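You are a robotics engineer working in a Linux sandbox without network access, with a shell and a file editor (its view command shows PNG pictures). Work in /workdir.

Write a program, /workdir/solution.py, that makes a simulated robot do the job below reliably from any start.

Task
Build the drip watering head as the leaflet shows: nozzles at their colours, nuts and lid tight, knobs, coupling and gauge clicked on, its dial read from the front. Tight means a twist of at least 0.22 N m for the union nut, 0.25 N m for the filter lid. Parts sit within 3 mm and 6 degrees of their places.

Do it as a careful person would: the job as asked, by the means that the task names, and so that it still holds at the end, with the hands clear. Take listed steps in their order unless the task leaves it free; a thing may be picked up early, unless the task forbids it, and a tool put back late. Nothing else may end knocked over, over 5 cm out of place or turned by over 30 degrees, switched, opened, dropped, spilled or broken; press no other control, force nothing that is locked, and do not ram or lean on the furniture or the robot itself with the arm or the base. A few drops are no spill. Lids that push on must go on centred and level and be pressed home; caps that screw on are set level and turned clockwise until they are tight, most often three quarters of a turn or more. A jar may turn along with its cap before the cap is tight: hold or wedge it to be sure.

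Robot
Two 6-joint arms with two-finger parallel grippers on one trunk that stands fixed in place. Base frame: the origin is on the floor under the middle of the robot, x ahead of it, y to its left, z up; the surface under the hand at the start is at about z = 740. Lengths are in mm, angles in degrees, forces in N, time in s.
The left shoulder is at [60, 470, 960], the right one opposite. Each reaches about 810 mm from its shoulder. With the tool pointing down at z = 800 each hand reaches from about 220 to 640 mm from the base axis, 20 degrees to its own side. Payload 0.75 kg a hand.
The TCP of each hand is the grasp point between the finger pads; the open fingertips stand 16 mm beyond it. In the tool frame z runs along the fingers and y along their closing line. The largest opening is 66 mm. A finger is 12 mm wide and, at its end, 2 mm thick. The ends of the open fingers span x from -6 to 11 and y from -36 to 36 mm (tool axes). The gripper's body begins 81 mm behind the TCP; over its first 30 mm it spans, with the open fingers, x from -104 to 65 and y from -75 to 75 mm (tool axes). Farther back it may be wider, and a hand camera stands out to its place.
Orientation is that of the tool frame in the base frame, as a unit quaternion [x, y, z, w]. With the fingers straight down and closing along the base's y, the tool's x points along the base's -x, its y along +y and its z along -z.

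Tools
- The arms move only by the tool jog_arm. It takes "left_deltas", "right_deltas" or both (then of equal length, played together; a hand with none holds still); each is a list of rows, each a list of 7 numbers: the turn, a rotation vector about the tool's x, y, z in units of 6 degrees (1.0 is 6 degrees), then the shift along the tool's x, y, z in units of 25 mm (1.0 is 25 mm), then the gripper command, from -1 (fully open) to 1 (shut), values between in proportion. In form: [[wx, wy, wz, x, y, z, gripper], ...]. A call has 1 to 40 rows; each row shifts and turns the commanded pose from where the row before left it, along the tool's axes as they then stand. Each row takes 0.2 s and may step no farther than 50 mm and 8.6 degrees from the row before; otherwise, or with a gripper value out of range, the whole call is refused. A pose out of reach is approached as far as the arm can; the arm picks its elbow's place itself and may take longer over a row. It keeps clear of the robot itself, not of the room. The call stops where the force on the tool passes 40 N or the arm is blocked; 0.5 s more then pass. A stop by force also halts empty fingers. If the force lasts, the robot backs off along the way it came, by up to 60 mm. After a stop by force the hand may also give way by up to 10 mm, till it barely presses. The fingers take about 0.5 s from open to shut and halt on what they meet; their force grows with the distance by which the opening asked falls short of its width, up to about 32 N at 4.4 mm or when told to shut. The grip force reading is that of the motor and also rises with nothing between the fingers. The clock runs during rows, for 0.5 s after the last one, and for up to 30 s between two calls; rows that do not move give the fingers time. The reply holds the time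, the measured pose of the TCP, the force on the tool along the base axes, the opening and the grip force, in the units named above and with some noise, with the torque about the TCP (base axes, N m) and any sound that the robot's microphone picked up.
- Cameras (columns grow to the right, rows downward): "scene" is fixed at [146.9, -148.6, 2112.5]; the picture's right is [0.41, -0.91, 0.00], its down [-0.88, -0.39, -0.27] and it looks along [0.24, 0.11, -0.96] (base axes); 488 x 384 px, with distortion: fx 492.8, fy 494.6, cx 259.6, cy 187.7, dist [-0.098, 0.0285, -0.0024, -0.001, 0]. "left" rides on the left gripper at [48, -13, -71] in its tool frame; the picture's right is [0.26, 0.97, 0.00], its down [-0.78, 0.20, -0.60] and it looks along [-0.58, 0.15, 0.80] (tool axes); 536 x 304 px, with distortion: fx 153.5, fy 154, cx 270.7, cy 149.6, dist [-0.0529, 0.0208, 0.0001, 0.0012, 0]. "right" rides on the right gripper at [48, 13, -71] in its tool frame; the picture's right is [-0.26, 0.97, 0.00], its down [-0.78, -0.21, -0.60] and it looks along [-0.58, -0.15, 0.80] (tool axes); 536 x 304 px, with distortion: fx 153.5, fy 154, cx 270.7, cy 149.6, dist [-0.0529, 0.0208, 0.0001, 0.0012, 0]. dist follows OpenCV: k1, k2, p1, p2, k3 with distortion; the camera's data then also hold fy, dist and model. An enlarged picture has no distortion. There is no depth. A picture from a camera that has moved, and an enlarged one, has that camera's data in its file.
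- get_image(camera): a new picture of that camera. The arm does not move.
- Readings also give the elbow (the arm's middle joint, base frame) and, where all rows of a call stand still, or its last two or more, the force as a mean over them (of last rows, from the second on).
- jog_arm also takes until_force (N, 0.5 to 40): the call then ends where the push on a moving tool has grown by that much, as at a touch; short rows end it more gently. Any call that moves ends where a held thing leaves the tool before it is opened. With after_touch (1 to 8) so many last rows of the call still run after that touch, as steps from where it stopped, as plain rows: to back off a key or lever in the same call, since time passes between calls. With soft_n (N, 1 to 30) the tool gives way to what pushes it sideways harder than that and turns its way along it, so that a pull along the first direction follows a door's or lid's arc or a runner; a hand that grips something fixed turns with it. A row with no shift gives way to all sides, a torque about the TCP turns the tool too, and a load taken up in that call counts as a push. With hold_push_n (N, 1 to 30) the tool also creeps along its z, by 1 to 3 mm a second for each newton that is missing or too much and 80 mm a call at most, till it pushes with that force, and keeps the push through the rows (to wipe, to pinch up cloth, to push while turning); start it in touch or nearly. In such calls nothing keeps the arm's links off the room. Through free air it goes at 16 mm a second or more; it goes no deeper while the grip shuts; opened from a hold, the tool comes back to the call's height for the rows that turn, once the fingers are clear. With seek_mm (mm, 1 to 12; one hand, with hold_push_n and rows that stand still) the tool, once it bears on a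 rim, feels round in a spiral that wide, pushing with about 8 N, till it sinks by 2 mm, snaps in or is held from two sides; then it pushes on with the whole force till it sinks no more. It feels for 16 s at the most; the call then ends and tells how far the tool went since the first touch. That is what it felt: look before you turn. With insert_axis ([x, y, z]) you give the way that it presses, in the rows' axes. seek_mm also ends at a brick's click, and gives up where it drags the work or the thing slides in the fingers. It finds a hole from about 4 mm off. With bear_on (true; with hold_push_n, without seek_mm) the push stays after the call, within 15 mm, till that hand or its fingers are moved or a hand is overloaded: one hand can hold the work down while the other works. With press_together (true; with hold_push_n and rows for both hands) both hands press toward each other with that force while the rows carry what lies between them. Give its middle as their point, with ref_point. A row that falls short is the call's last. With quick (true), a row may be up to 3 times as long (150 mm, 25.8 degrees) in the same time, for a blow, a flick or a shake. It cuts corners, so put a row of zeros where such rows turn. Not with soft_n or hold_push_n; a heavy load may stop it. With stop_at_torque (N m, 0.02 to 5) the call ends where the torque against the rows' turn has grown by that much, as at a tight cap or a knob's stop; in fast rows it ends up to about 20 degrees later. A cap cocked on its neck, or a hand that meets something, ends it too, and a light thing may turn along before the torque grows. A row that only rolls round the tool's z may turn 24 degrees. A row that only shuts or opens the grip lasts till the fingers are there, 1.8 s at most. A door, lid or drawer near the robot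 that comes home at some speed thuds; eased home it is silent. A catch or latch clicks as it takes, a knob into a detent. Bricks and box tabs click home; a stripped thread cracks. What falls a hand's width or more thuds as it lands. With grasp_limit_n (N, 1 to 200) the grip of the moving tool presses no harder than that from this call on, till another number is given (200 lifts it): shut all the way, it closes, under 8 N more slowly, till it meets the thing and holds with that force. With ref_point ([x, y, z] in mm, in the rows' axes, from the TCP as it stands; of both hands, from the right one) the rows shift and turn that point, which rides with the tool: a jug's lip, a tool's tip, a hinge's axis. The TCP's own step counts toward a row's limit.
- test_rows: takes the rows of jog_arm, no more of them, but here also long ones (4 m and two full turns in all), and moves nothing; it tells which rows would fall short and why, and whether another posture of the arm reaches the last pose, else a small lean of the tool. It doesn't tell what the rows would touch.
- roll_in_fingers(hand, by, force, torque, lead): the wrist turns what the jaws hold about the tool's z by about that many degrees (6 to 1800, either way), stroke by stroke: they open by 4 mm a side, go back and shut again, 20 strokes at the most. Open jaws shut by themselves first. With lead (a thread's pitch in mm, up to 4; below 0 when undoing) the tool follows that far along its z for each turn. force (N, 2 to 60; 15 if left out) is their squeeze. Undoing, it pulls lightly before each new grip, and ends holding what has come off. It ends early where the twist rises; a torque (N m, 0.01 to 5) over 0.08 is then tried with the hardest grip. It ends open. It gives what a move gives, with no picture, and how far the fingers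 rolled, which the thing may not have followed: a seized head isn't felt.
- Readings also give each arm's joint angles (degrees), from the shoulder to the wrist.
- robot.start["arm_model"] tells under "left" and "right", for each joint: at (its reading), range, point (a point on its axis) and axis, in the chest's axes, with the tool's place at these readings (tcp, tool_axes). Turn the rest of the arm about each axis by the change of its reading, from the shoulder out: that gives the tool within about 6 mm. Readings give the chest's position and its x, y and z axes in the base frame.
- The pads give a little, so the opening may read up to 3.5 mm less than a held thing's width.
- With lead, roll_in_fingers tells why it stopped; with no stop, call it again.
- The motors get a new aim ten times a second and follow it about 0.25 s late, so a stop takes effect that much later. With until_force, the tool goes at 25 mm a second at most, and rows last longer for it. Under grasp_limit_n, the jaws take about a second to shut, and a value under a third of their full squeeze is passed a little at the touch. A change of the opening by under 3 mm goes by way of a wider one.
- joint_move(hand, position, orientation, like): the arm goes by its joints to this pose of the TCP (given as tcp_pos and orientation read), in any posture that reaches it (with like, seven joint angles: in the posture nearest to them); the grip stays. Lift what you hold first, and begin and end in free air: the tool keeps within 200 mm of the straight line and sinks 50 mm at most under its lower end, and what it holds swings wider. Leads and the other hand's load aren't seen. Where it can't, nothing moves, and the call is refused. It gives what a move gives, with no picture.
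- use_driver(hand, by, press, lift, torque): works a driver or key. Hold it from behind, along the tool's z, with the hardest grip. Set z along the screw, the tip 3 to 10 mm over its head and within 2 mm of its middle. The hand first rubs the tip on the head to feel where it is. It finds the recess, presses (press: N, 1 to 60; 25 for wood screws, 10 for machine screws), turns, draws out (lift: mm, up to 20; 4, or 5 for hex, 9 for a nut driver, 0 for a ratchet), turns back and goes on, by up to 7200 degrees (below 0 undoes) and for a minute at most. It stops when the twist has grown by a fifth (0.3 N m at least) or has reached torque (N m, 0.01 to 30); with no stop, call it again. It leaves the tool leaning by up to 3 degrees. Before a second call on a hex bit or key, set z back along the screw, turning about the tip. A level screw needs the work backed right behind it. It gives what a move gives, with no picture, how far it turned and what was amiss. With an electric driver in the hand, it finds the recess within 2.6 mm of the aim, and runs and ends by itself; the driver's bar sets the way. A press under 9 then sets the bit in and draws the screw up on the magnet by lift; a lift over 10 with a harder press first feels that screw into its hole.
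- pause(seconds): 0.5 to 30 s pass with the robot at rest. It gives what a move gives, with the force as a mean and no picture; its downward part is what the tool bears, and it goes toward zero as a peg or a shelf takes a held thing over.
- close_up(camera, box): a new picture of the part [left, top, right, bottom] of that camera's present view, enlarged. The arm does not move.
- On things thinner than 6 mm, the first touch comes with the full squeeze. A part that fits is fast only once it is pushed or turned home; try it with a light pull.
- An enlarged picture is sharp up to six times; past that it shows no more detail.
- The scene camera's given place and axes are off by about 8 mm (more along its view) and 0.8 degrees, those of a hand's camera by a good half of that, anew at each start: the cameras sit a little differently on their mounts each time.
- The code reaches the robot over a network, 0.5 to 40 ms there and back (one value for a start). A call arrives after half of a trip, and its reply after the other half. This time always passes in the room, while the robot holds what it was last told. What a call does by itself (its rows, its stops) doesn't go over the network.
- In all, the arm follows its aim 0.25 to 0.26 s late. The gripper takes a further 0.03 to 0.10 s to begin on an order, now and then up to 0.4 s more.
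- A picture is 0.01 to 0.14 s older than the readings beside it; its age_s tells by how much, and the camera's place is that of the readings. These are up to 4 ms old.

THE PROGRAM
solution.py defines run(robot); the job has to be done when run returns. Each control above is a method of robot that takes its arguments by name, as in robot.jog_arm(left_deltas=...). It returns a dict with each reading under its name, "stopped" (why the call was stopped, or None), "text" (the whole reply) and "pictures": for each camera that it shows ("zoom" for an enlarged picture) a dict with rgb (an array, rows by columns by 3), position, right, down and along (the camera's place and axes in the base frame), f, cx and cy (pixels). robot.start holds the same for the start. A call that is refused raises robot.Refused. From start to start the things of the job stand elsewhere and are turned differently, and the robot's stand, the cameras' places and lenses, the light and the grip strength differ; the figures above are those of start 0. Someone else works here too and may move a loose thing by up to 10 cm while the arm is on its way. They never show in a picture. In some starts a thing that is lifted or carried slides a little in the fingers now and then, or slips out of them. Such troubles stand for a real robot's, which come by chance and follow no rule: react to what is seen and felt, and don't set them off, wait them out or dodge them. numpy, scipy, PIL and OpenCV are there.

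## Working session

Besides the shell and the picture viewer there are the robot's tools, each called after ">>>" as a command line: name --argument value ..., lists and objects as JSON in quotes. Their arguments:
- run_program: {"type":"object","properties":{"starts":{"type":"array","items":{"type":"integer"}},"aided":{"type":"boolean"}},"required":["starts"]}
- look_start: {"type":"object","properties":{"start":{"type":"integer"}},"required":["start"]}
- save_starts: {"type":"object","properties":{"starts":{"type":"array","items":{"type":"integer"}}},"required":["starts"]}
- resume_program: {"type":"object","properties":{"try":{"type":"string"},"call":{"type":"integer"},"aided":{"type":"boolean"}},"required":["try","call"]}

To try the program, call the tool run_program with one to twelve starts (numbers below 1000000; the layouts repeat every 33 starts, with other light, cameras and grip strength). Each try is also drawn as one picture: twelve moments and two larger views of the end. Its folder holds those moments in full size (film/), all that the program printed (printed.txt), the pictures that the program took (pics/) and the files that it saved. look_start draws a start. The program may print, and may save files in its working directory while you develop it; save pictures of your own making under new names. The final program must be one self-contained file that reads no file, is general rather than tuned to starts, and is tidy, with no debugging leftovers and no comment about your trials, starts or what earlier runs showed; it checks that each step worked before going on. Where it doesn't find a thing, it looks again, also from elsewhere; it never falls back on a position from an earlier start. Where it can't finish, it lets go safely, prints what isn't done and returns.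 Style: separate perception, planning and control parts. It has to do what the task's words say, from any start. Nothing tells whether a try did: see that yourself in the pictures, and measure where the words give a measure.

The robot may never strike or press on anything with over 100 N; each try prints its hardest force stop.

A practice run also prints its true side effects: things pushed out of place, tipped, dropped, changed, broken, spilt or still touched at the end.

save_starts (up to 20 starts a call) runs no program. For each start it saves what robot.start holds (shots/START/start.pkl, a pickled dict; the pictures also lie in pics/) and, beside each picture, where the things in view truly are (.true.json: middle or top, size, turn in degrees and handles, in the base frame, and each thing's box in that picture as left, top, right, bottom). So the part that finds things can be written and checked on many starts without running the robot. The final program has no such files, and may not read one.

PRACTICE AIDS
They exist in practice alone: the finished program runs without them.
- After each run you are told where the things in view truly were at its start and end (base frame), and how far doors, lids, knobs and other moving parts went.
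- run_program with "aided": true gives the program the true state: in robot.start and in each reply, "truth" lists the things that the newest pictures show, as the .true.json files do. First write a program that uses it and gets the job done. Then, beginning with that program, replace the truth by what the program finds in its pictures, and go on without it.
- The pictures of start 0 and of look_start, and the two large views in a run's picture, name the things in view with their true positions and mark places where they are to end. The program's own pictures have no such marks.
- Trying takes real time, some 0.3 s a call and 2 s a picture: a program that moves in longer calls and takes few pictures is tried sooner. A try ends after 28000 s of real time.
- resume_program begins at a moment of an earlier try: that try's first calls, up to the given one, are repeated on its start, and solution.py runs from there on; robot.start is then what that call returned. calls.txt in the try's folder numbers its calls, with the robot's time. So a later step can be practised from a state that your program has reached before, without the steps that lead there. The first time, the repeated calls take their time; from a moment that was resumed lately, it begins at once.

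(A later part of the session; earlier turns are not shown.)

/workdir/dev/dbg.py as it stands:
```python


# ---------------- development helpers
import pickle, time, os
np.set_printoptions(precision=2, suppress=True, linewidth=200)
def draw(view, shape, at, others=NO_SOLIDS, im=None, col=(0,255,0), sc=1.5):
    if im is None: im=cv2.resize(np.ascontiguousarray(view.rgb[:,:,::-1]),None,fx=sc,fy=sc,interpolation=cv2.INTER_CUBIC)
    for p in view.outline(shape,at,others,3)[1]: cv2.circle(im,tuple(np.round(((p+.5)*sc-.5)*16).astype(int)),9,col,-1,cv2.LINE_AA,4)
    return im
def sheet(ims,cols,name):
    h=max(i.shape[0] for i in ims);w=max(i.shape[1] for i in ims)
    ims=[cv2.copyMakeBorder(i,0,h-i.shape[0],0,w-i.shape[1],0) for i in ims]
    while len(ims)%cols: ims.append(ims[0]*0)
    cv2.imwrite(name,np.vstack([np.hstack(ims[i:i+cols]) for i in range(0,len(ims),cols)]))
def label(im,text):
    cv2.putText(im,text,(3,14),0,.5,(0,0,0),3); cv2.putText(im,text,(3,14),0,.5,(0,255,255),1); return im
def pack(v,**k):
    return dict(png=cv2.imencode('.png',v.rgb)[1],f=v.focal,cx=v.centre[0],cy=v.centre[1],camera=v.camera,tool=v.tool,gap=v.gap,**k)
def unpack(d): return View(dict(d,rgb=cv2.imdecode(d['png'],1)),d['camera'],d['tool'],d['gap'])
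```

```bash
cd /workdir && cat src/50_planning*
```

```text
# ======================================================================================
# Planning
# ======================================================================================

@dataclass
class Bench:
    """What is known of the things on the table."""
    plate: Mark = None
    seats: list = field(default_factory=list)       # in the order of the leaflet
    loose: list = field(default_factory=list)       # parts that lie about
    boards: list = field(default_factory=list)      # the near and far corners of boxes that hold the boards
    last_seen: dict = field(default_factory=dict)   # where a part of each kind went missing
    back: float = 700.0                             # from here on the leaflet may lean

    @property
    def open_seats(self):
        return [seat for seat in self.seats if not seat.done]

    def place(self, seat, z=0.0):
        return carry(self.plate.pose, (seat.x, seat.y, z))

    def mounted(self, without=None):
        return [Part(seat.kind, self.plate.pose @ seat.at(seat.height))
                for seat in self.seats if seat.height is not None and seat is not without]

    def beneath(self, seat):
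        """The parts that lie open to view on the same fitting, while this one is not there yet."""
        below = [other for other in self.seats if other.done and (other.x, other.y) == (seat.x, seat.y)]
        return [] if seat.height is not None else below[-1:] if seat.kind is NUT else below

    def solids(self, without=None):
        """The cylinders that the parts fill, but for one loose part or one seat's."""
        return np.vstack([NO_SOLIDS] + [part.solids for part in self.loose + self.mounted(without) if part is not without])

    def patches(self, colour):
        """Sets of points that bound the known parts and the label of a colour."""
        labels = [carry(self.plate.pose, LABEL_CORNERS + (seat.x, 0, 0)) for seat in self.seats if seat.kind is NOZZLES.get(colour)]
        return labels + [part.hull for part in self.loose + self.mounted() if part.kind.colour == colour]

    def grounded(self, part):
        """The part's pose, raised or lowered to the table or the plate if it is seen that near to them."""
        hull = part.hull
        on_plate = (abs(carry(inverse(self.plate.pose), hull)[:, :2]) < PLATE_SIZE[:2] - 2).all(1)
        above = (hull[:, 2] - TABLE - PLATE_SIZE[2] * on_plate).min()
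        return shifted(part.pose, -above * UP) if above < 4 else part.pose

    def missing(self):
        """The kinds of the parts that are still needed and have not been seen well."""
        needed = Counter(seat.kind for seat in self.seats if seat.height is None)
        return needed - Counter(part.kind for part in self.loose if part.score > WELL_SEEN)

    def outline_boards(self):
        for kit in KITS:
            hulls = [part.hull[:, :2] for part in self.loose if part.kind in kit and part.score > WELL_SEEN]
            if hulls:
                low, high = np.vstack(hulls).min(0) - (40, 55), np.vstack(hulls).max(0) + (40, 55)
                outward = np.array([0, 300 * np.sign(low[1] + high[1])])
                self.boards.append((np.minimum(low, low + outward), np.maximum(high, high + outward)))
        self.back = max([carry(self.plate.pose, PLATE_CORNERS)[:, 0].max() + 30] + [high[0] for _, high in self.boards])

    def board_overlap(self, points):
        """How deep level points reach into the boxes of the boards."""
        return max([-1e3] + [np.minimum(points - low, high - points).min(-1).max() for low, high in self.boards])


class Room:
    """How high things stand over each spot of the table, for things grown sideways by several margins."""

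    CELL, COLUMNS, ROWS = 2.0, 550, 800

    def __init__(self, bench, without=None):
        solids = bench.solids(without)
        if bench.plate:
            solids = np.vstack([solids, PLATE.solids(bench.plate.pose)])
        lean = length(unit(solids[:, 3:6] - solids[:, :3])[:, :2])
        tops = solids[:, [2, 5]].max(1) + lean * solids[:, 6]
        self.heights = {}
        for margin in (2, 7, 16):
            leaflet = 2 * (np.arange(self.COLUMNS) * self.CELL + margin - bench.back).clip(min=0)
            heights = self.heights[margin] = np.tile(np.float32(TABLE + leaflet), (self.ROWS, 1))
            for low, high in bench.boards if margin > 2 else ():
                cv2.rectangle(heights, *self.cells([low, high]).tolist(), BOARD, -1)
            if bench.plate:
                slab = carry(bench.plate.pose, PLATE_CORNERS + margin * np.sign(PLATE_CORNERS))
                cv2.fillConvexPoly(heights, self.cells(slab), TABLE + PLATE_SIZE[2])
            heights[:, :round((STAND_FRONT + margin / 2) / self.CELL)] = STAND_TOP
            for k in tops.argsort():
                width = round(2 * (solids[k, 6] + margin) / self.CELL)
                cv2.line(heights, *self.cells([solids[k, :3], solids[k, 3:6]]).tolist(), tops[k], width)

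    def cells(self, points):
        cells = np.asarray(points)[:, :2] / self.CELL + (0.5, self.ROWS / 2 + 0.5)
        return cells.clip(0, (self.COLUMNS - 1, self.ROWS - 1)).astype(np.int32)

    def clearance(self, points, margin):
        """How far the points stay above all things."""
        columns, rows = self.cells(points).T
        return (points[:, 2] - self.heights[margin][rows, columns]).min()

    def cost(self, chain, tool, gap):
        """How awkward a pose of a hand is: infinite where it is out of reach or touches something."""
        if tool[2, 2] > -0.55 or chain.span(tool) > chain.REACH - 13:
            return np.inf
        fingers, hand = carry(tool, finger_skin(gap)), carry(tool, HAND_SKIN)
        if self.clearance(fingers, 2) < 0 or self.clearance(hand, 7) < 4:
            return np.inf
        crowding = max(0, -self.clearance(fingers, 7) - 8) + max(0, 20 - self.clearance(hand, 16))
        return reach_cost(chain, tool) + 0.12 * crowding

    def way(self, chain, start, goal, skin):
        """Postures that lift a hand, take it across over all things and lower it into the goal."""
        for level in np.arange(min(start[2, 3], goal[2, 3]), TABLE + 260, 15) if goal[2, 3] < TABLE + 260 else [0]:
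            ends = [drawn_in(chain, shifted(tool, UP * max(0, level - tool[2, 3]))) for tool in (start, goal)]
            across = np.vstack([carry(chain.forward(angles), skin) for angles in np.linspace(*ends, 16)])
            if across[:, 2].min() > BOARD + 60 and self.clearance(across, 16) > 18:
                break
        steep = [drawn_in(chain, shifted(tool, UP * np.clip(level - tool[2, 3], 0, 20))) for tool in (start, goal)]
        return [steep[0], *ends, steep[1], drawn_in(chain, goal)]


def reach_cost(chain, tool):
    """How awkward a pose is for an arm. The robot keeps clear of its stand by its readings, so these count too."""
    angles, span = chain.backward(tool), chain.span(tool)
    if angles is None or angles[4] < 24:
        return np.inf
    if tool[0, 3] < STAND_FRONT + 150:
        x, _, z = carry(chain.forward(angles - chain.errors), HAND_SKIN).T
        if ((x < STAND_FRONT + 5) & (z < STAND_TOP + 5)).any():
            return np.inf
    lean = angle_between(tool[:3, 2], -UP)
    return ((max(0, span - 555) / 15) ** 2 + (max(0, 300 - span) / 40) ** 2 + (lean / 22) ** 2
            + (angles[3] / 45) ** 2 + (angles[5] / 140) ** 2 + (max(0, abs(angles[5]) - 150) / 6) ** 2)


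def drawn_in(chain, tool):
    """The posture for a pose, or for the nearest one toward the shoulder that is within reach."""
    inward = unit((chain.shoulder - tool[:3, 3]) * (1, 1, 0))
    for way, tilt in itertools.product(range(0, 120, 6), (0, 4, -4)):
        angles = chain.backward(moved(tool, np.r_[way * inward, tilt * np.cross(UP, inward)]))
        if angles is not None:
            return angles
    raise Trouble(f"no posture near {tool[:3, 3].round()}")


def innermost(chain):
    """How near to the robot a hand can still turn a nut."""
    angles = drawn_in(chain, pose((250, 0, TABLE + 60), tool_turn(0)))
    return STAND_FRONT + 62 + max(0, (chain.forward(angles) - chain.forward(angles - chain.errors))[0, 3])


def parking(chain):
    side = np.sign(chain.shoulder[1])
    return pose((300, 400 * side, TABLE + 240), tool_turn(-15 * side))


def viewpoint(chain, mount, target, distance, pitch=0, turn=0):
    """A pose in which the hand's camera sees a target from a distance, clear of the fingers; None if there is none."""
    sight = unit(np.r_[-0.18 * unit(mount[:2, 3]), 1])
    for less, lean in itertools.product((1, 0.8, 0.6), range(pitch, 56, 5)):
        axes = tool_turn(heading(target - chain.shoulder) + turn, lean)
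        tool = pose(target - axes @ (mount[:3, 3] + less * distance * sight), axes)
        tool = shifted(tool, tool[:3, 2] * min(0, (TABLE + 150 - tool[2, 3]) / tool[2, 2]))
        if chain.span(tool) < chain.REACH - 14 and chain.backward(tool) is not None:
            return tool
    return None


# --- Taking a part from one place to another ------------------------------------------

YAWS = np.arange(0, 360, 15)


@dataclass
class Transfer:
    cost: float = np.inf
    hand: str = None
    hold: np.ndarray = None     # the part's pose in the tool's frame
    twist: np.ndarray = None    # how the part's frame is turned first to suit the hand
    target: np.ndarray = None   # the pose into which it is put
    gap: float = None           # how far the fingers are opened to take it


def cheapest(transfers):
    return min(transfers, key=lambda transfer: transfer.cost, default=Transfer())


def opening(kind, play=18):
    return 9 if kind is GASKET else min(66, kind.grip_width + play)


def holds(kind, pitches):
    """Poses that a part may have in the hand. The gasket is taken by its wall."""
    for pitch, side in itertools.product(pitches, (-1, 1) if kind is GASKET else (0,)):
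        axes = tool_turn(0, pitch)
        yield inverse(pose((0, side * (GASKET_WALL + 0.8), kind.grip_height + 3) - axes @ PAD, axes))


def twists(part):
    """The turns of a part's frame that leave it as it looks, and after which level jaws can close on it."""
    if abs(part.pose[2, 2]) > 0.7:
        return [flat_pose(0, 0, 0, yaw) for yaw in YAWS]
    level = flat_pose(0, 0, 0, heading(part.pose[2]))
    ends = [level] + [level @ pose(2 * part.kind.middle, rot((0, 180, 0)))] * part.kind.reversible
    return [end @ flat_pose(0, 0, 0, yaw) for end in ends for yaw in (0, 180)]


def wall_costs(chain, tools):
    """The gasket's wall is best taken where it is highest, with the jaws closing across the arm, which is exact that way."""
    outward = unit((tools[:, :3, 3] - chain.shoulder) * (1, 1, 0))
    return 0.5 * (tools[:, 2, 3].max() - tools[:, 2, 3]) + 4 * (tools[:, :3, 1] * outward).sum(1) ** 2


class Planner:
    """Chooses the hand, the grip and the places for each move."""

    EASY = 12.0         # a transfer that costs less needs no stop on the way
    STOP = 6.0          # the cost of a stop on the way

    def __init__(self, bench, chains):
        self.bench, self.chains = bench, chains

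    def transfer(self, room, part, targets, pitches, matched=False):
        """The easiest way to bring a part into one of the target poses; if matched, into the one of its own turn."""
        turns, best = twists(part), Transfer()
        for gap, narrow in ((opening(part.kind), 0), (opening(part.kind, 7), 8)):
            if best.cost < np.inf:
                break
            for (hand, chain), hold in itertools.product(self.chains.items(), holds(part.kind, pitches)):
                tools = [part.pose @ turn @ inverse(hold) for turn in turns]
                take = np.array([room.cost(chain, tool, gap) for tool in tools]) + narrow
                if part.kind is GASKET:
                    take += wall_costs(chain, np.array(tools))
                if take.min() < best.cost:
                    put = np.array([room.cost(chain, target @ inverse(hold), opening(part.kind) - 8) for target in targets])
                    i, k = [(take + put).argmin()] * 2 if matched else (take.argmin(), put.argmin())
                    best = cheapest([best, Transfer(take[i] + put[k], hand, hold, turns[i], targets[k], gap)])
        return best

    def to_seat(self, part, seat, room=None):
        if not part.upright:
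            return Transfer()
        targets = [self.bench.plate.pose @ seat.at(seat.rest + 4, yaw - part.dial) for yaw in YAWS]
        pitches = range(0, int(part.kind.steepest) + 1, 5)
        return self.transfer(room or Room(self.bench, part), part, targets, pitches, matched=part.kind is GAUGE)

    def free_spots(self, room, kind, near, keep_out=None):
        """Places on the bare table, far enough from all things, the handiest first."""
        spots, around = [], np.vstack([circle(kind.radius + r, TABLE + 1, 24) for r in (-8, 10, 28)])
        for spot in lattice((255, 575, 9), (-440, 440, 23), (0, 0, 1)):
            outside = keep_out is None or cv2.pointPolygonTest(keep_out, tuple(spot[:2]), True) < -70
            if outside and room.clearance(around + spot, 7) > 0:
                spots.append(spot)
        chosen = []
        reaches = np.array([[length((spot - chain.shoulder)[:2]) for chain in self.chains.values()] for spot in spots])
        for unease in (abs(reaches[:, 0] - 400), abs(reaches[:, 1] - 400), reaches.max(1) / 2) if spots else ():
            unease = unease + 0.15 * length(np.array(spots)[:, :2] - near[:2])
            chosen += [k for k in unease.argsort()[:2] if k not in chosen]
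        return [spots[k] for k in chosen]

    def raisable(self, room, part):
        """Whether a part that lies can be taken so that the same grip sets it upright."""
        return any(room.cost(chain, part.pose @ turn @ inverse(hold), opening(part.kind)) < self.EASY
                   for chain in self.chains.values() for hold in holds(part.kind, (-40, 45, 50)) for turn in twists(part))

    def to_table(self, part, seat=None, keep_out=None):
        """The easiest way to set a part on the table, as upright as can be, and then handy for its seat.

        A squat part that is let go at a slant falls upright by itself.
        """
        room, kind = Room(self.bench, part), part.kind
        pitches = range(0, 46, 5) if part.upright else range(-180, 180, 5)
        spots = self.free_spots(room, kind, part.centre, keep_out)
        for lean in (0, 30, 90) if kind.radius > 0.75 * kind.height else (0, 90):
            turns = [rot(UP * yaw) @ rot((0, way, 0)) for yaw in YAWS for way in {lean, -lean}]
            transfers = []
            for x, y, _ in spots:
                targets = [kind.resting(x, y, TABLE, turn) for turn in turns]
                targets = [target for target in targets if lean < 90 or self.raisable(room, Part(kind, target))]
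                transfer = self.transfer(room, part, targets, pitches) if targets else Transfer()
                if transfer.cost < np.inf and seat and not lean:
                    staged = Part(kind, transfer.target, dial=part.dial - heading(transfer.twist[:, 0]))
                    transfer.cost += min(self.to_seat(staged, seat, room).cost, 40)
                transfers.append(transfer)
            if cheapest(transfers).cost < np.inf or part.pose[2, 2] > 0.99:
                break
        return cheapest(transfers)

    def next_move(self, part, seat):
        """A transfer that brings a part nearer to its seat, and whether it ends there."""
        direct = self.to_seat(part, seat)
        if direct.cost > self.EASY:
            staged = self.to_table(part, seat)
            if staged.cost + self.STOP < direct.cost:
                return staged, False
        if direct.cost == np.inf:
            raise Trouble(f"no way to take the {part.kind.name} at {part.centre.round()}")
        return direct, True

    def to_rest(self, hand, load, near):
        """Where a part that is in the hand already is best set down: upright, if the hold allows it."""
        room, chain, kind = Room(self.bench), self.chains[hand], load.kind
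        spots = self.free_spots(room, kind, near)
        upright, as_held = [rot(UP * yaw) for yaw in YAWS], [tool_turn(yaw, 10) @ load.pose[:3, :3] for yaw in YAWS]
        for turns, drop in itertools.product((upright, as_held), (0, 4, 10)):
            targets = [kind.resting(x, y, TABLE + drop, turn) for x, y, _ in spots for turn in turns]
            best = cheapest(Transfer(room.cost(chain, target @ inverse(load.pose), opening(kind) - 8), target=target)
                            for target in targets)
            if best.cost < np.inf:
                return best.target
        raise Trouble(f"no place to put the {kind.name} down")

    def screwing(self, place):
        """The hand that turns a nut or a lid."""
        return min(self.chains, key=lambda hand: length((place - self.chains[hand].shoulder)[:2]))

    def pressing(self, seat):
        """The hand, and its pose on the plate, that presses a part home from above."""
        room, (gap, top) = Room(self.bench, seat), PRESSED[seat.kind]
        place, presses = self.bench.place(seat, seat.home + top), []
        clear, steepest = UP * max(0, seat.rim + 4 - seat.home - top), 20 if seat.kind in RINGS else 40
        for (hand, chain), pitch, turn in itertools.product(self.chains.items(), range(0, steepest + 1, 5), range(-90, 91, 15)):
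            yaw = heading(place - chain.shoulder) + turn
            tool = pose(place, tool_turn(yaw, pitch)) @ pose(-FINGERTIP)
            cost = room.cost(chain, shifted(tool, clear), gap) + max(0, chain.span(tool) - 530) / 15
            if seat.high_side is not None:
                cost += 20 * np.cos(np.radians(yaw - self.bench.plate.yaw - seat.high_side)) ** 2
            presses.append(Transfer(cost, hand, target=tool))
        if cheapest(presses).cost == np.inf:
            raise Trouble(f"no way to press the {seat.kind.name} home")
        return cheapest(presses).hand, inverse(self.bench.plate.pose) @ cheapest(presses).target

    # --- Bringing the plate within reach ----------------------------------------------

    def plate_cost(self, plate, limits):
        """How awkward the work that is left would be with the plate in a pose, and whether it could be done."""
        corners = carry(plate, PLATE_CORNERS)[:, :2]
        border = np.linspace(corners, np.roll(corners, 1, 0), 12).reshape(-1, 2)
        cost = 0.4 * max(0, TABLE_FRONT + 8 - corners[:, 0].min()) + 0.3 * max(0, self.bench.board_overlap(border))
        feasible = True
        for seat in self.bench.open_seats:
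            place = carry(plate, (seat.x, seat.y, 0))
            reaches = {hand: length((place - chain.shoulder)[:2]) for hand, chain in self.chains.items()}
            sides = [np.sign(part.centre[1]) for part in self.bench.loose if part.kind is seat.kind]
            pitch = max(0, reaches["left" if sum(sides) > 0 else "right"] - 560) / 3.4
            cost += min((pitch / 22) ** 2 + 0.5 * max(0, pitch - seat.kind.steepest), 5)
            if seat.fastening == "screw":
                hand = self.screwing(place)
                cost += (max(0, reaches[hand] - 555) / 10) ** 2 + (max(0, limits[hand] + 5 - place[0]) / 6) ** 2
                feasible &= reaches[hand] < 579 and place[0] > limits[hand] - 5
        return cost, feasible

    def plate_goal(self):
        """The shift that brings the plate where it is best worked on, or None if it stands well enough."""
        plate, limits = self.bench.plate.pose, {hand: innermost(chain) for hand, chain in self.chains.items()}
        shifts = lattice((270, 450, 19), (-120, 120, 25), (TABLE, TABLE, 1)) - plate[:3, 3]
        costs = np.array([self.plate_cost(shifted(plate, shift), limits)[0] for shift in shifts]) + 0.01 * length(shifts)
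        cost, feasible = self.plate_cost(plate, limits)
        best = shifts[costs.argmin()]
        return None if (feasible and cost < costs.min() + 5) or length(best) < 8 else best

    def swept(self, shift):
        """The level outline of the plate's way."""
        corners = carry(self.bench.plate.pose, PLATE_CORNERS)
        return cv2.convexHull(np.vstack([corners, corners + shift, corners + shift * (1, 0, 0)])[:, :2].astype(np.float32))

    def next_stroke(self, shift):
        """The first part of a shift of the plate: it is drawn out between the boards before it goes sideways."""
        corners = carry(self.bench.plate.pose, PLATE_CORNERS)[:, :2]
        border = np.linspace(corners, np.roll(corners, 1, 0), 24).reshape(-1, 2)
        overlaps = [self.bench.board_overlap(border + share * shift[:2]) for share in np.linspace(0, 1, 12)]
        if max(overlaps) > max(overlaps[0], overlaps[-1], 0) + 4 and abs(shift[0]) > 15:
            shift = shift * (1, 0, 0)
        return shift / np.ceil(length(shift) / 150)

    def pulling_grips(self, shift):
        """For each hand a pose and an opening at one of the plate's posts, from which both can shift it."""
        room, plate, options = Room(self.bench), self.bench.plate.pose, {hand: [] for hand in HANDS}
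        for (hand, chain), (x, y, radius) in itertools.product(self.chains.items(), PLATE_POSTS):
            grips, gap = [], 2 * radius + 15
            for (z, shallow), pitch, turn in itertools.product(((26, 0), (33, 0.7), (41, 4)), (5, 15, 25, 35, 42),
                                                               range(-45, 46, 15)):
                post = carry(plate, (x, y, z))
                axes = tool_turn(heading(post - chain.shoulder) + turn, pitch)
                tool = pose(post - axes @ FINGERTIP, axes)
                cost = room.cost(chain, tool, gap)
                if cost < np.inf:
                    cost += 0.5 * reach_cost(chain, shifted(tool, shift)) + shallow - 0.7 * (pitch / 22) ** 2
                    grips.append((cost, tool, gap))
            options[hand] += sorted(grips, key=lambda grip: grip[0])[:12]
        pairs = [(a[0] + b[0] + 2 * self.pull_softness((a[1], b[1]), shift), a, b)
                 for a, b in itertools.product(*options.values()) if length((a[1] - b[1])[:3, 3]) > 100]
        for cost, *grips in sorted(pairs, key=lambda pair: pair[0]):
            left, right = (carry(tool, np.vstack([HAND_SKIN, finger_skin(gap)[::5]])) for _, tool, gap in grips)
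            if cost < np.inf and cdist(left, right).min() > 28:
                return {hand: grip[1:] for hand, grip in zip(HANDS, grips)}
        raise Trouble("the hands cannot both get hold of the plate")

    def pull_softness(self, tools, shift):
        """The mm per N by which two arms give when they pull the plate: each is stiff only toward its shoulder."""
        stiffness = np.zeros((3, 3))
        for tool, chain in zip(tools, self.chains.values()):
            lever, out = (carry(tool, FINGERTIP) - self.bench.plate.pose[:3, 3])[:2], unit((tool[:3, 3] - chain.shoulder)[:2])
            wrench = np.vstack([np.eye(2), (-lever[1], lever[0])])
            stiffness += wrench @ (np.eye(2) / 11 + np.outer(out, out) / 1.7) @ wrench.T
        pull = np.r_[unit(shift[:2]), 0]
        return pull @ np.linalg.solve(stiffness, pull)
```

```bash
cd /workdir; cat dev/ex11r.py; cat build.sh; cat dev/trace.py; ls runs | tail -30
```

```text
exec(open('/workdir/dev/ex10r.py').read().split('def screw2')[0])
exec('def soft_lower'+open('/workdir/dev/ex10r.py').read().split('def soft_lower')[1].split('def run')[0])
def screw3(T,arm,hold,R,kind,deeper,fast,mode):
    e=np.eye(6)[5]*np.sign(arm.chain.chain(arm.angles)[2][5]@arm.tool[:3,2])
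    def turn(step,n,**k):
        arm.command=arm.command+e*step*n; r=T.b.call('jog_arm',**{arm.hand+'_deltas':[[0,0,step/6,0,0,0,arm.grip]]*n},**k)
        if r['stopped']: arm.forget_command()
        return r
    def note(t,r): say(t,'q %.1f lag %.2f Tz %.2f gap %.1f'%(arm.angles@e,(arm.command-arm.angles)@e-g0,arm.torque[2],arm.gap),sounds(r),truth_of(T,kind.name,R[:3,3]))
    X=arm.tool@hold; X=pose((*R[:2,3],X[2,3]),R[:3,:3]); hold=shifted(hold,(0,0,-deeper)); hold[:2,3]=0; hard=0
    for stroke in range(9):
        arm.open_to(kind.grip_width+12); n=int((arm.angles@e+150)/20)+1; turn(-(arm.angles@e+150)/n,n)
        arm.settle(pose(X[:3,3]-UP*min(stroke*1.6,8),(arm.tool@hold)[:3,:3])@inverse(hold),hold[:3,3],slack=(.4,.4,2,.7,.7,5),tries=4); r=arm.open_to(0,grasp_limit_n=200); g0=(arm.command-arm.angles)@e
        if stroke<fast: note('fast',turn(20,15)); continue
        while arm.angles@e<145:
            if mode and not hard:
                r=turn(8,max(1,int((152-arm.angles@e)/8)),stop_at_torque=.15); note('guard',r); hard=int(bool(r['stopped']) and mode>1); 
                if r['stopped']: g0=0
                if r['stopped'] and mode==1: note('then',turn(1.5,2)); hard=int((arm.command-arm.angles)@e>1.8)
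                continue
            r=turn(5,2) if not hard else turn(2,1+hard//8); lag=(arm.command-arm.angles)@e-g0
            if lag>1.25 or hard: note('turn',r); hard=hard+1 if lag>1.25 else 0
            if hard>16: break
        note('end',r)
        if hard>16: break
    note('ease',turn(-((arm.command-arm.angles)@e-g0)/2,2))
    return hold
def descend(T,arm,hold,R,seat):
    F=0; z=2
    for k in range(22):
        was=(arm.tool@hold)[2,3]-R[2,3]; q=arm.posture(shifted(R,UP*max(was-(2.5 if not F else .5),-seat-2))@inverse(hold))
        rows=arm.rows_through([q]); c=arm.command.copy(); arm.command=last if k else prev(arm,rows); r=T.b.play({arm:arm.rows_to((arm.command+c+arm.give_for(-UP*F,hold[:3,3]))/2)+arm.rows_to(c+arm.give_for(-UP*F,hold[:3,3]))}); last=arm.command.copy()
        T.state(arm,hold,R,'F %d'%F,r); now=(arm.tool@hold)[2,3]-R[2,3]
        if any('snap' in s for s in sounds(r)): break
        if was-now<1.0: F+=3
        elif was-now>2.5: F=max(0,F-3)
        if F>27: break
def run(robot):
    global prev
    T=Test(robot); n=int(os.getcwd().split('start')[-1]); var=n//33
    try:
        if n%33==11:
            T.hand='left'; arm=T.b.arms['left']; T.calibrate('left'); near=lambda n,p:np.array(min(T.tr(n),key=lambda t:length(np.array(t['centre'][:2])-p))['centre'][:2])
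            col=min((-78,78),key=lambda x:length(carry(T.mark.pose,(x,0,0))-arm.chain.shoulder)); NUT.grip_height=3
            for kind,nm,p,rim,depths in((SEAL,'rubber seal',(440,310),(col,OUTLET_ROW,56.4),(-1,1)),(NOZZLE,'red nozzle',(505,380),(col,OUTLET_ROW,56.4),(-1,3,5)),
                                  (NUT,'union nut',(575,450),(col,OUTLET_ROW,97.5),(-1,20,38,40,41.5,43,44.5,46))):
                p=np.r_[near(nm,p),BOARD+kind.raised]; pitch=T.least_pitch(arm,kind,[p,p+UP*50,carry(T.mark.pose,rim)])
                hold=T.pick(arm,kind,p,pitch,3.6); hold,R=T.over(arm,kind,hold,rim,0); soft_lower(T,arm,hold,R,depths)
                if kind is NUT: hold=screw3(T,arm,hold,R,kind,8,3,var//2)
                T.placed.append((kind,T.leave(arm,kind,hold,R)))
        elif var==0 or var==3:
            T.hand='right'; arm=T.b.arms['right']; T.calibrate('right'); kind=GASKET; p=np.r_[T.tr('filter gasket')[0]['centre'][:2],755]
            T.travel(arm,pose(p+(-70,-40,45),tool_turn(azim(arm,p),15))); shot(T,arm,p,'side',40)
            for gh,sq in((3.0,2),(3.0,5),(2.0,15),(3.0,30))[::1 if var==0 else -1]:
                kind.grip_height,kind.squeeze=gh,sq
                try:
                    hold=T.pick(arm,kind,p,0); say(truth_of(T,kind.name,p)); arm.move(shifted(arm.tool,-UP*24),pace=6)
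                except Trouble as t: say(t,arm.gap,arm.squeeze)
                shot(T,arm,p,'after lift %s %s'%(gh,sq)); say(arm.gap,arm.squeeze); arm.open_to(66); t=truth_of(T,kind.name,p); say(t); p=np.r_[t[0][:2],755]; arm.move(shifted(arm.tool,UP*25))
        else:
            T.hand='right'; arm=T.b.arms['right']; T.calibrate('right'); lid=np.array(T.tr('filter lid')[0]['centre'][:2])
            jobs=((LID,lid,(0,REAR_ROW,78.4),(-1,1,3,5,7,9,11,13,15,17)),(COUPLING,lid+(0,-95),(-78,REAR_ROW,63.6),18),(GAUGE,lid+(88,-45),(78,REAR_ROW,57.6),12))
            for kind,p,rim,depths in jobs[:1] if var==1 else jobs[1:]:
                p=np.r_[p,BOARD+kind.raised]; pitch=T.least_pitch(arm,kind,[p,p+UP*50,carry(T.mark.pose,rim)+UP*25])
                hold=T.pick(arm,kind,p,pitch,3.6); hold,R=T.over(arm,kind,hold,rim,0)
                if kind is LID: soft_lower(T,arm,hold,R,depths); hold=screw3(T,arm,hold,R,kind,0,3,0)
                else:
                    c0=arm.command.copy(); prev=lambda a,r:c0; descend(T,arm,hold,R,depths); T.see_held(arm,kind,hold,'slip')
                T.placed.append((kind,T.leave(arm,kind,hold,R)))
    finally: T.finish()
#!/bin/bash
# ./build.sh -> clean solution; ./build.sh dev [files] -> traced one
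cd /workdir; cat src/*.py dev/dbg.py > dev/L.py
if [ "$1" = dev ]; then shift; cat src/*.py dev/dbg.py dev/trace.py "$@" > solution.py; else cat src/*.py > solution.py; fi
python3 -m py_compile solution.py && wc -l solution.py; python3 -m pyflakes solution.py 2>/dev/null | head

# ---------------- tracing for development runs
import functools, traceback, sys
LOG=open('log.txt','w'); VIEWS=[]; ST=dict(t=0,calls=0,job=None,t0=time.time())
def say(*a): print('%6.1f'%ST['t'],*a,file=LOG,flush=True)
def keep(v,tag,*things,**k):
    im=np.ascontiguousarray(v.rgb[:,:,::-1])
    for shape,at,others in things: draw(v,shape,at,others,im,sc=1)
    VIEWS.append(dict(pack(v,tag=tag,things=[t[1:] for t in things],**k),png=cv2.imencode('.jpg',v.rgb,[1,97])[1])); cv2.imwrite('v%03d.jpg'%len(VIEWS),label(im,'%d %s'%(len(VIEWS),tag))); return 'v%d'%len(VIEWS)
def wrapm(cls,name,before=None,after=None):
    static=isinstance(cls.__dict__[name],staticmethod); f=getattr(cls,name)
    def g(*a,**k):
        if before: before(*a,**k)
        r=f(*a,**k)
        if after: after(r,*a,**k)
        return r
    setattr(cls,name,staticmethod(g) if static else g)
def wrapf(name,after):
    f=globals()[name]
    def g(*a,**k):
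        r=f(*a,**k); after(r,*a,**k); return r
    globals()[name]=g
def _called(r,s,name,**k):
    ST['t']=r['time_s']; ST['calls']+=1; ST['last']=r; h=[l for l in r['text'].split('\n') if l.startswith('heard')]
    if h or r['stopped']: say('   !',name,r['stopped'] or '',h)
wrapm(Body,'call',after=_called)
wrapm(Arm,'picture',before=lambda *a:ST.update(calls=ST['calls']+1))
def tilt(X): return angle_between(X[:3,2],UP)
wrapf('fit_resting',lambda f,v,p,reach,o:say('  part',p.kind.name,'%.2f'%f.score,'at',f.pose[:3,3].round(1),'tilt %.0f'%tilt(f.pose),'d',(f.pose-p.pose)[:3,3].round(1),keep(v,'%s %.2f'%(p.kind.name,f.score),(p.kind.shape,f.pose,o),kind=p.kind.name,start=p.pose)))
wrapf('fit_held',lambda f,v,l,sure:say('  held %.2f'%f.score,f.points,'change',twist_between(l.pose,inverse(v.tool)@f.pose).round(1),'gap',v.gap,keep(v,'held %.2f'%f.score,(l.kind.shape,f.pose,NO_SOLIDS),kind=l.kind.name,start=l.pose)))
wrapf('read_dial',lambda r,v,at:say('  dial %.0f q %.2f'%r))
wrapf('find_mount',lambda r,*a:say('mount %.2f'%r[1],r[0][:3,3]))
wrapf('find_plate',lambda f,v,o:say('find_plate %.2f'%f.score,f.points,f.pose[:3,3].round(),keep(v,'find %.2f'%f.score,(PLATE,f.pose,o))))
wrapf('find_parts',lambda r,v,k,i:say('find_parts',['%s %.2f %s%s'%(p.kind.name.split()[-1],p.score,p.centre.round().astype(int),'' if p.upright else 'L') for p in r],keep(v,'parts',*[(p.kind.shape,p.pose,NO_SOLIDS) for p in r])))
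wrapf('fit_plate',lambda f,v,g,reach,o:ST.update(pf=(f,v,g,o)))
wrapm(Clutter,'candidates',after=lambda r,s:say('  fallen?',s.kind.name,[x[:3,3].round().astype(int).tolist() for x in r],keep(s.view,'fallen?',*[(s.kind.shape,x,s.solids) for x in r[:2]])))
wrapm(Clutter,'confirm',after=lambda r,s,c,o:say('  FALLEN %.2f'%r.score,r.points,carry(r.pose,s.kind.middle).round(),'tilt %.0f'%tilt(r.pose),keep(o.view,'fallen %.2f'%r.score,(s.kind.shape,r.pose,s.solids),kind=s.kind.name)))
wrapm(Lookout,'take_plate',before=lambda s,arm,v,f,fresh:say('  plate %.2f'%f.score,f.points,'d',twist_between(s.bench.plate.pose,f.pose).round(1),'fresh'*bool(fresh),keep(v,'plate %.2f'%f.score,(PLATE,f.pose,s.obstacles(arm)))))
def desc(t): return '%s pitch %d cost %.1f to %s'%(t.hand,round(np.degrees(np.arctan2(inverse(t.hold)[0,2],-inverse(t.hold)[2,2]))),t.cost,t.target[:3,3].round())
wrapm(Hands,'approach',before=lambda s,p,t:say(' approach',p.kind.name,p.centre.round(),desc(t)))
wrapm(Hands,'put_down',before=lambda s,*a:say(' put_down'))
wrapm(Hands,'insert',before=lambda s,arm,seat,t:say(' insert',seat.x))
wrapm(Hands,'screw',before=lambda s,seat:say(' screw'),after=lambda r,s,seat:say(' turned %.0f'%seat.turned,seat.fast))
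wrapm(Hands,'press',before=lambda s,seat:(say(' PRESS',seat.high_side),ST.update(press=(s.bench,seat),steps=[])),after=lambda r,s,seat:(say(' pressed',seat.fast,' '.join(ST['steps'])),ST.update(press=None)))
wrapm(Hands,'drag',before=lambda s,sh:say(' drag',sh,s.bench.plate),after=lambda r,s,sh:say(' dragged',s.bench.plate))
wrapm(Body,'move',after=lambda r,s,p,*a,**k:len(p)==2 and k.get('rest') is False and say('   pull',[(x.tool[:3,3].round(),x.gap,ST['last'][x.hand+'_wrist_force']) for x in p]))
def _low(s,arm,seat,base): ST.update(base=base,steps=[])
def _lowered(r,s,arm,seat,base): say('  lower',r,' '.join(ST['steps']),*(['end',(inverse(base)@arm.held.pose)[:3,3].round(1),'tilt %.1f'%tilt(arm.held.pose)] if seat.kind in RINGS else [])); ST['base']=None
wrapm(Hands,'lower',_low,_lowered)
def _creep(r,s,goal,push=0,point=None):
    if ST.get('press'): b,seat=ST['press']; d=carry(inverse(b.plate.pose)@s.tool,FINGERTIP)-(seat.x,seat.y,0); ST['steps'].append('%.1f(%.1f,%.1f)F%d/%d'%(d[2],d[0],d[1],push,s.force))
    if ST.get('base') is not None and s.load: d=(inverse(ST['base'])@s.held.pose)[:3,3]; ST['steps'].append('%.1f(%.1f,%.1f)%s'%(d[2],d[0],d[1],'F%d/%d'%(push,s.force) if push else ''))
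wrapm(Arm,'creep',after=_creep)
wrapm(Arm,'sink',after=lambda r,s,goal,point=FINGERTIP:say('  sunk',twist_between(goal@pose(point),s.tool@pose(point)).round(1)))
wrapm(Arm,'settle',after=lambda r,*a,**k:length(r[:2])>.7 and say('  settle',r.round(1)))
wrapm(Arm,'roll',after=lambda r,s,by,step,**k:by>0 and say('   roll %.0f → %.0f lag %.2f gap %.1f'%(by,s.rolled,s.roll_lag,s.gap)))
wrapm(Arm,'open_to',after=lambda r,s,gap,**k:gap==0 and say('  closed',s.gap,r[s.hand+'_grasp_force']))
def _seated(r,v,seat,P,f):
    at=P@seat.at(seat.height); o=np.vstack([PLATE.solids(P)])
    say('  SEATED',*map(bool,r),'%.2f'%f.score,f.points,twist_between(at,f.pose)[:5].round(1),np.round([share_of(v,'red',carry(P@seat.at(seat.rim),circle(q,0,24))) for q in (6.5,12.3)],2) if seat.kind is SEAL else '',keep(v,'seated %.2f'%f.score,(seat.kind.shape,f.pose,o),kind=seat.kind.name,plate=P,seat=(seat.x,seat.y),start=at))
wrapf('judge_seat',_seated)
def truth(job,names=None):
    r=job.body.robot.get_image(camera='scene'); ST['calls']+=1
    return [(t['name'],t['centre'],t['yaw'],t['tilt']) for t in r.get('truth',[]) if names is None or t['name'] in names]
def _fill(job,seat):
    say('=====',seat.kind.name,seat.x,'call',ST['calls'],'real %.0f'%(time.time()-ST['t0']))
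    robot=job.body.robot; job.body.robot=None
    try: open('state%d.pkl'%ST['calls'],'wb').write(freeze(job))
    finally: job.body.robot=robot
import io
NAMED={id(v):('kind',i) for i,v in enumerate(KINDS)}; 
def freeze(job):
    class P(pickle.Pickler):
        def persistent_id(s,o): return NAMED.get(id(o)) or (('class',o.__name__) if isinstance(o,type) and globals().get(o.__name__) is o and o.__module__==Job.__module__ else None)
    f=io.BytesIO(); P(f,2).dump(job); return f.getvalue()
def thaw(path):
    class U(pickle.Unpickler):
        def persistent_load(s,k): return KINDS[k[1]] if k[0]=='kind' else globals()[k[1]]
    return U(open(path,'rb')).load()
wrapm(Job,'fill',before=_fill)
wrapm(Job,'get_ready',after=lambda r,j:say('READY',j.bench.plate,j.lookout.label_colours(),len(j.bench.loose),['%s %.2f %s'%(p.kind.name.split()[-1],p.score,p.centre.round().astype(int)) for p in j.bench.loose],j.bench.boards))
def _rec(job):
    say('RECOVER','call',ST['calls'],' '.join(ST['steps']) if ST.get('base') is not None else ''); ST['base']=ST['press']=None
    for arm in job.body.arms.values():
        if arm.tool[2,3]<900: say('  ',arm.hand,arm.tool[:3,3].round(),arm.gap,keep(arm.look(around(carry(arm.tool,FINGERTIP),60,30,10)),'trouble'))
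wrapm(Job,'recover',before=_rec)
_print=print
def print(*a,**k):
    if 'file' not in k:
        say('PRINT',*a)
        if len(a)>1 and isinstance(a[1],Exception) and not isinstance(a[1],Trouble): say('BUG',traceback.format_exc())
        if a and a[0]=='Trouble:' and 'plate' in str(a[1]) and 'pf' in ST: f,v,g,o=ST['pf']; say(keep(v,'lastplate %.2f'%f.score,(PLATE,f.pose,o),start=g))
    _print(*a,**k)
_run=run; RESUME=None
def run(robot):
    try:
        if RESUME:
            job=thaw(RESUME); job.body.robot=robot; job.build(); job.attempt(3,job.finish)
        else: _run(robot)
    except BaseException: say(traceback.format_exc()); raise
    finally: say('END calls',ST['calls'],'real %.0f'%(time.time()-ST['t0'])); pickle.dump(VIEWS,open('views.pkl','wb'))
032_start107
032_start122
032_start135
032_start139
032_start146
032_start151
032_start157
032_start162
032_start166
033_start200
033_start201
033_start202
033_start203
033_start205
033_start207
033_start208
033_start209
033_start211
033_start212
034_start220
034_start221
034_start222
034_start223
034_start224
034_start225
034_start226
034_start227
034_start228
034_start229
035_start222
```

```bash
cd /workdir && sed -n 255,340p runs/034_start222/calls.txt | cut -c1-200; ls runs/034_start222 | grep -v jpg
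```

```text
255 405.3 s jog_arm
256 406.2 s jog_arm
257 407.1 s jog_arm
258 409.9 s jog_arm
259 413.6 s jog_arm
260 417.1 s jog_arm
261 417.1 s close_up
262 420.7 s jog_arm
263 420.7 s close_up
264 421.9 s jog_arm
265 421.9 s close_up
266 426.3 s jog_arm
267 430.1 s jog_arm
268 430.1 s close_up
269 436.4 s jog_arm
270 436.4 s close_up
271 441.6 s jog_arm
272 441.6 s close_up
273 443.6 s jog_arm
274 443.6 s close_up
275 445.8 s jog_arm
276 446.9 s jog_arm
277 448.4 s jog_arm
278 449.4 s pause
279 451.5 s jog_arm
280 451.5 s close_up
281 455.9 s jog_arm
282 455.9 s close_up
283 456.0 s close_up
284 458.0 s jog_arm
285 458.0 s close_up
286 458.1 s close_up
287 459.1 s jog_arm
288 460.0 s jog_arm
289 460.9 s jog_arm
290 461.8 s jog_arm
291 463.1 s jog_arm
292 464.4 s jog_arm
293 465.6 s jog_arm
294 466.5 s jog_arm
295 467.7 s jog_arm
296 470.0 s jog_arm
297 470.0 s close_up
298 474.7 s jog_arm
299 480.4 s jog_arm
300 480.4 s close_up
301 482.0 s jog_arm
302 482.0 s close_up
303 483.4 s jog_arm
304 484.4 s jog_arm
305 486.9 s jog_arm
306 488.0 s jog_arm
307 489.4 s jog_arm
308 496.1 s jog_arm
309 497.1 s jog_arm
310 498.0 s jog_arm
311 501.4 s jog_arm
312 502.3 s jog_arm
313 503.2 s jog_arm
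314 504.1 s jog_arm
315 505.1 s jog_arm
316 506.5 s jog_arm
317 513.6 s jog_arm
318 514.5 s jog_arm
319 515.4 s jog_arm
320 518.8 s jog_arm
321 520.2 s jog_arm
322 527.1 s jog_arm
323 528.0 s jog_arm
324 528.9 s jog_arm
325 532.2 s jog_arm
326 533.6 s jog_arm
327 535.0 s jog_arm
328 542.2 s jog_arm
329 542.9 s jog_arm
330 543.6 s jog_arm
331 544.5 s jog_arm
332 545.4 s jog_arm
333 547.8 s jog_arm
334 547.8 s close_up
335 552.5 s jog_arm
336 557.2 s jog_arm
337 557.2 s close_up
338 559.2 s jog_arm
339 559.2 s close_up
340 561.9 s jog_arm
calls.txt
film
film.png
log.txt
pics
printed.txt
solution.py
state1055.pkl
state190.pkl
state237.pkl
state265.pkl
state334.pkl
state393.pkl
state438.pkl
state451.pkl
state479.pkl
state545.pkl
state579.pkl
state619.pkl
state647.pkl
state686.pkl
state69.pkl
state720.pkl
state749.pkl
state800.pkl
state849.pkl
state882.pkl
state973.pkl
views.pkl
```

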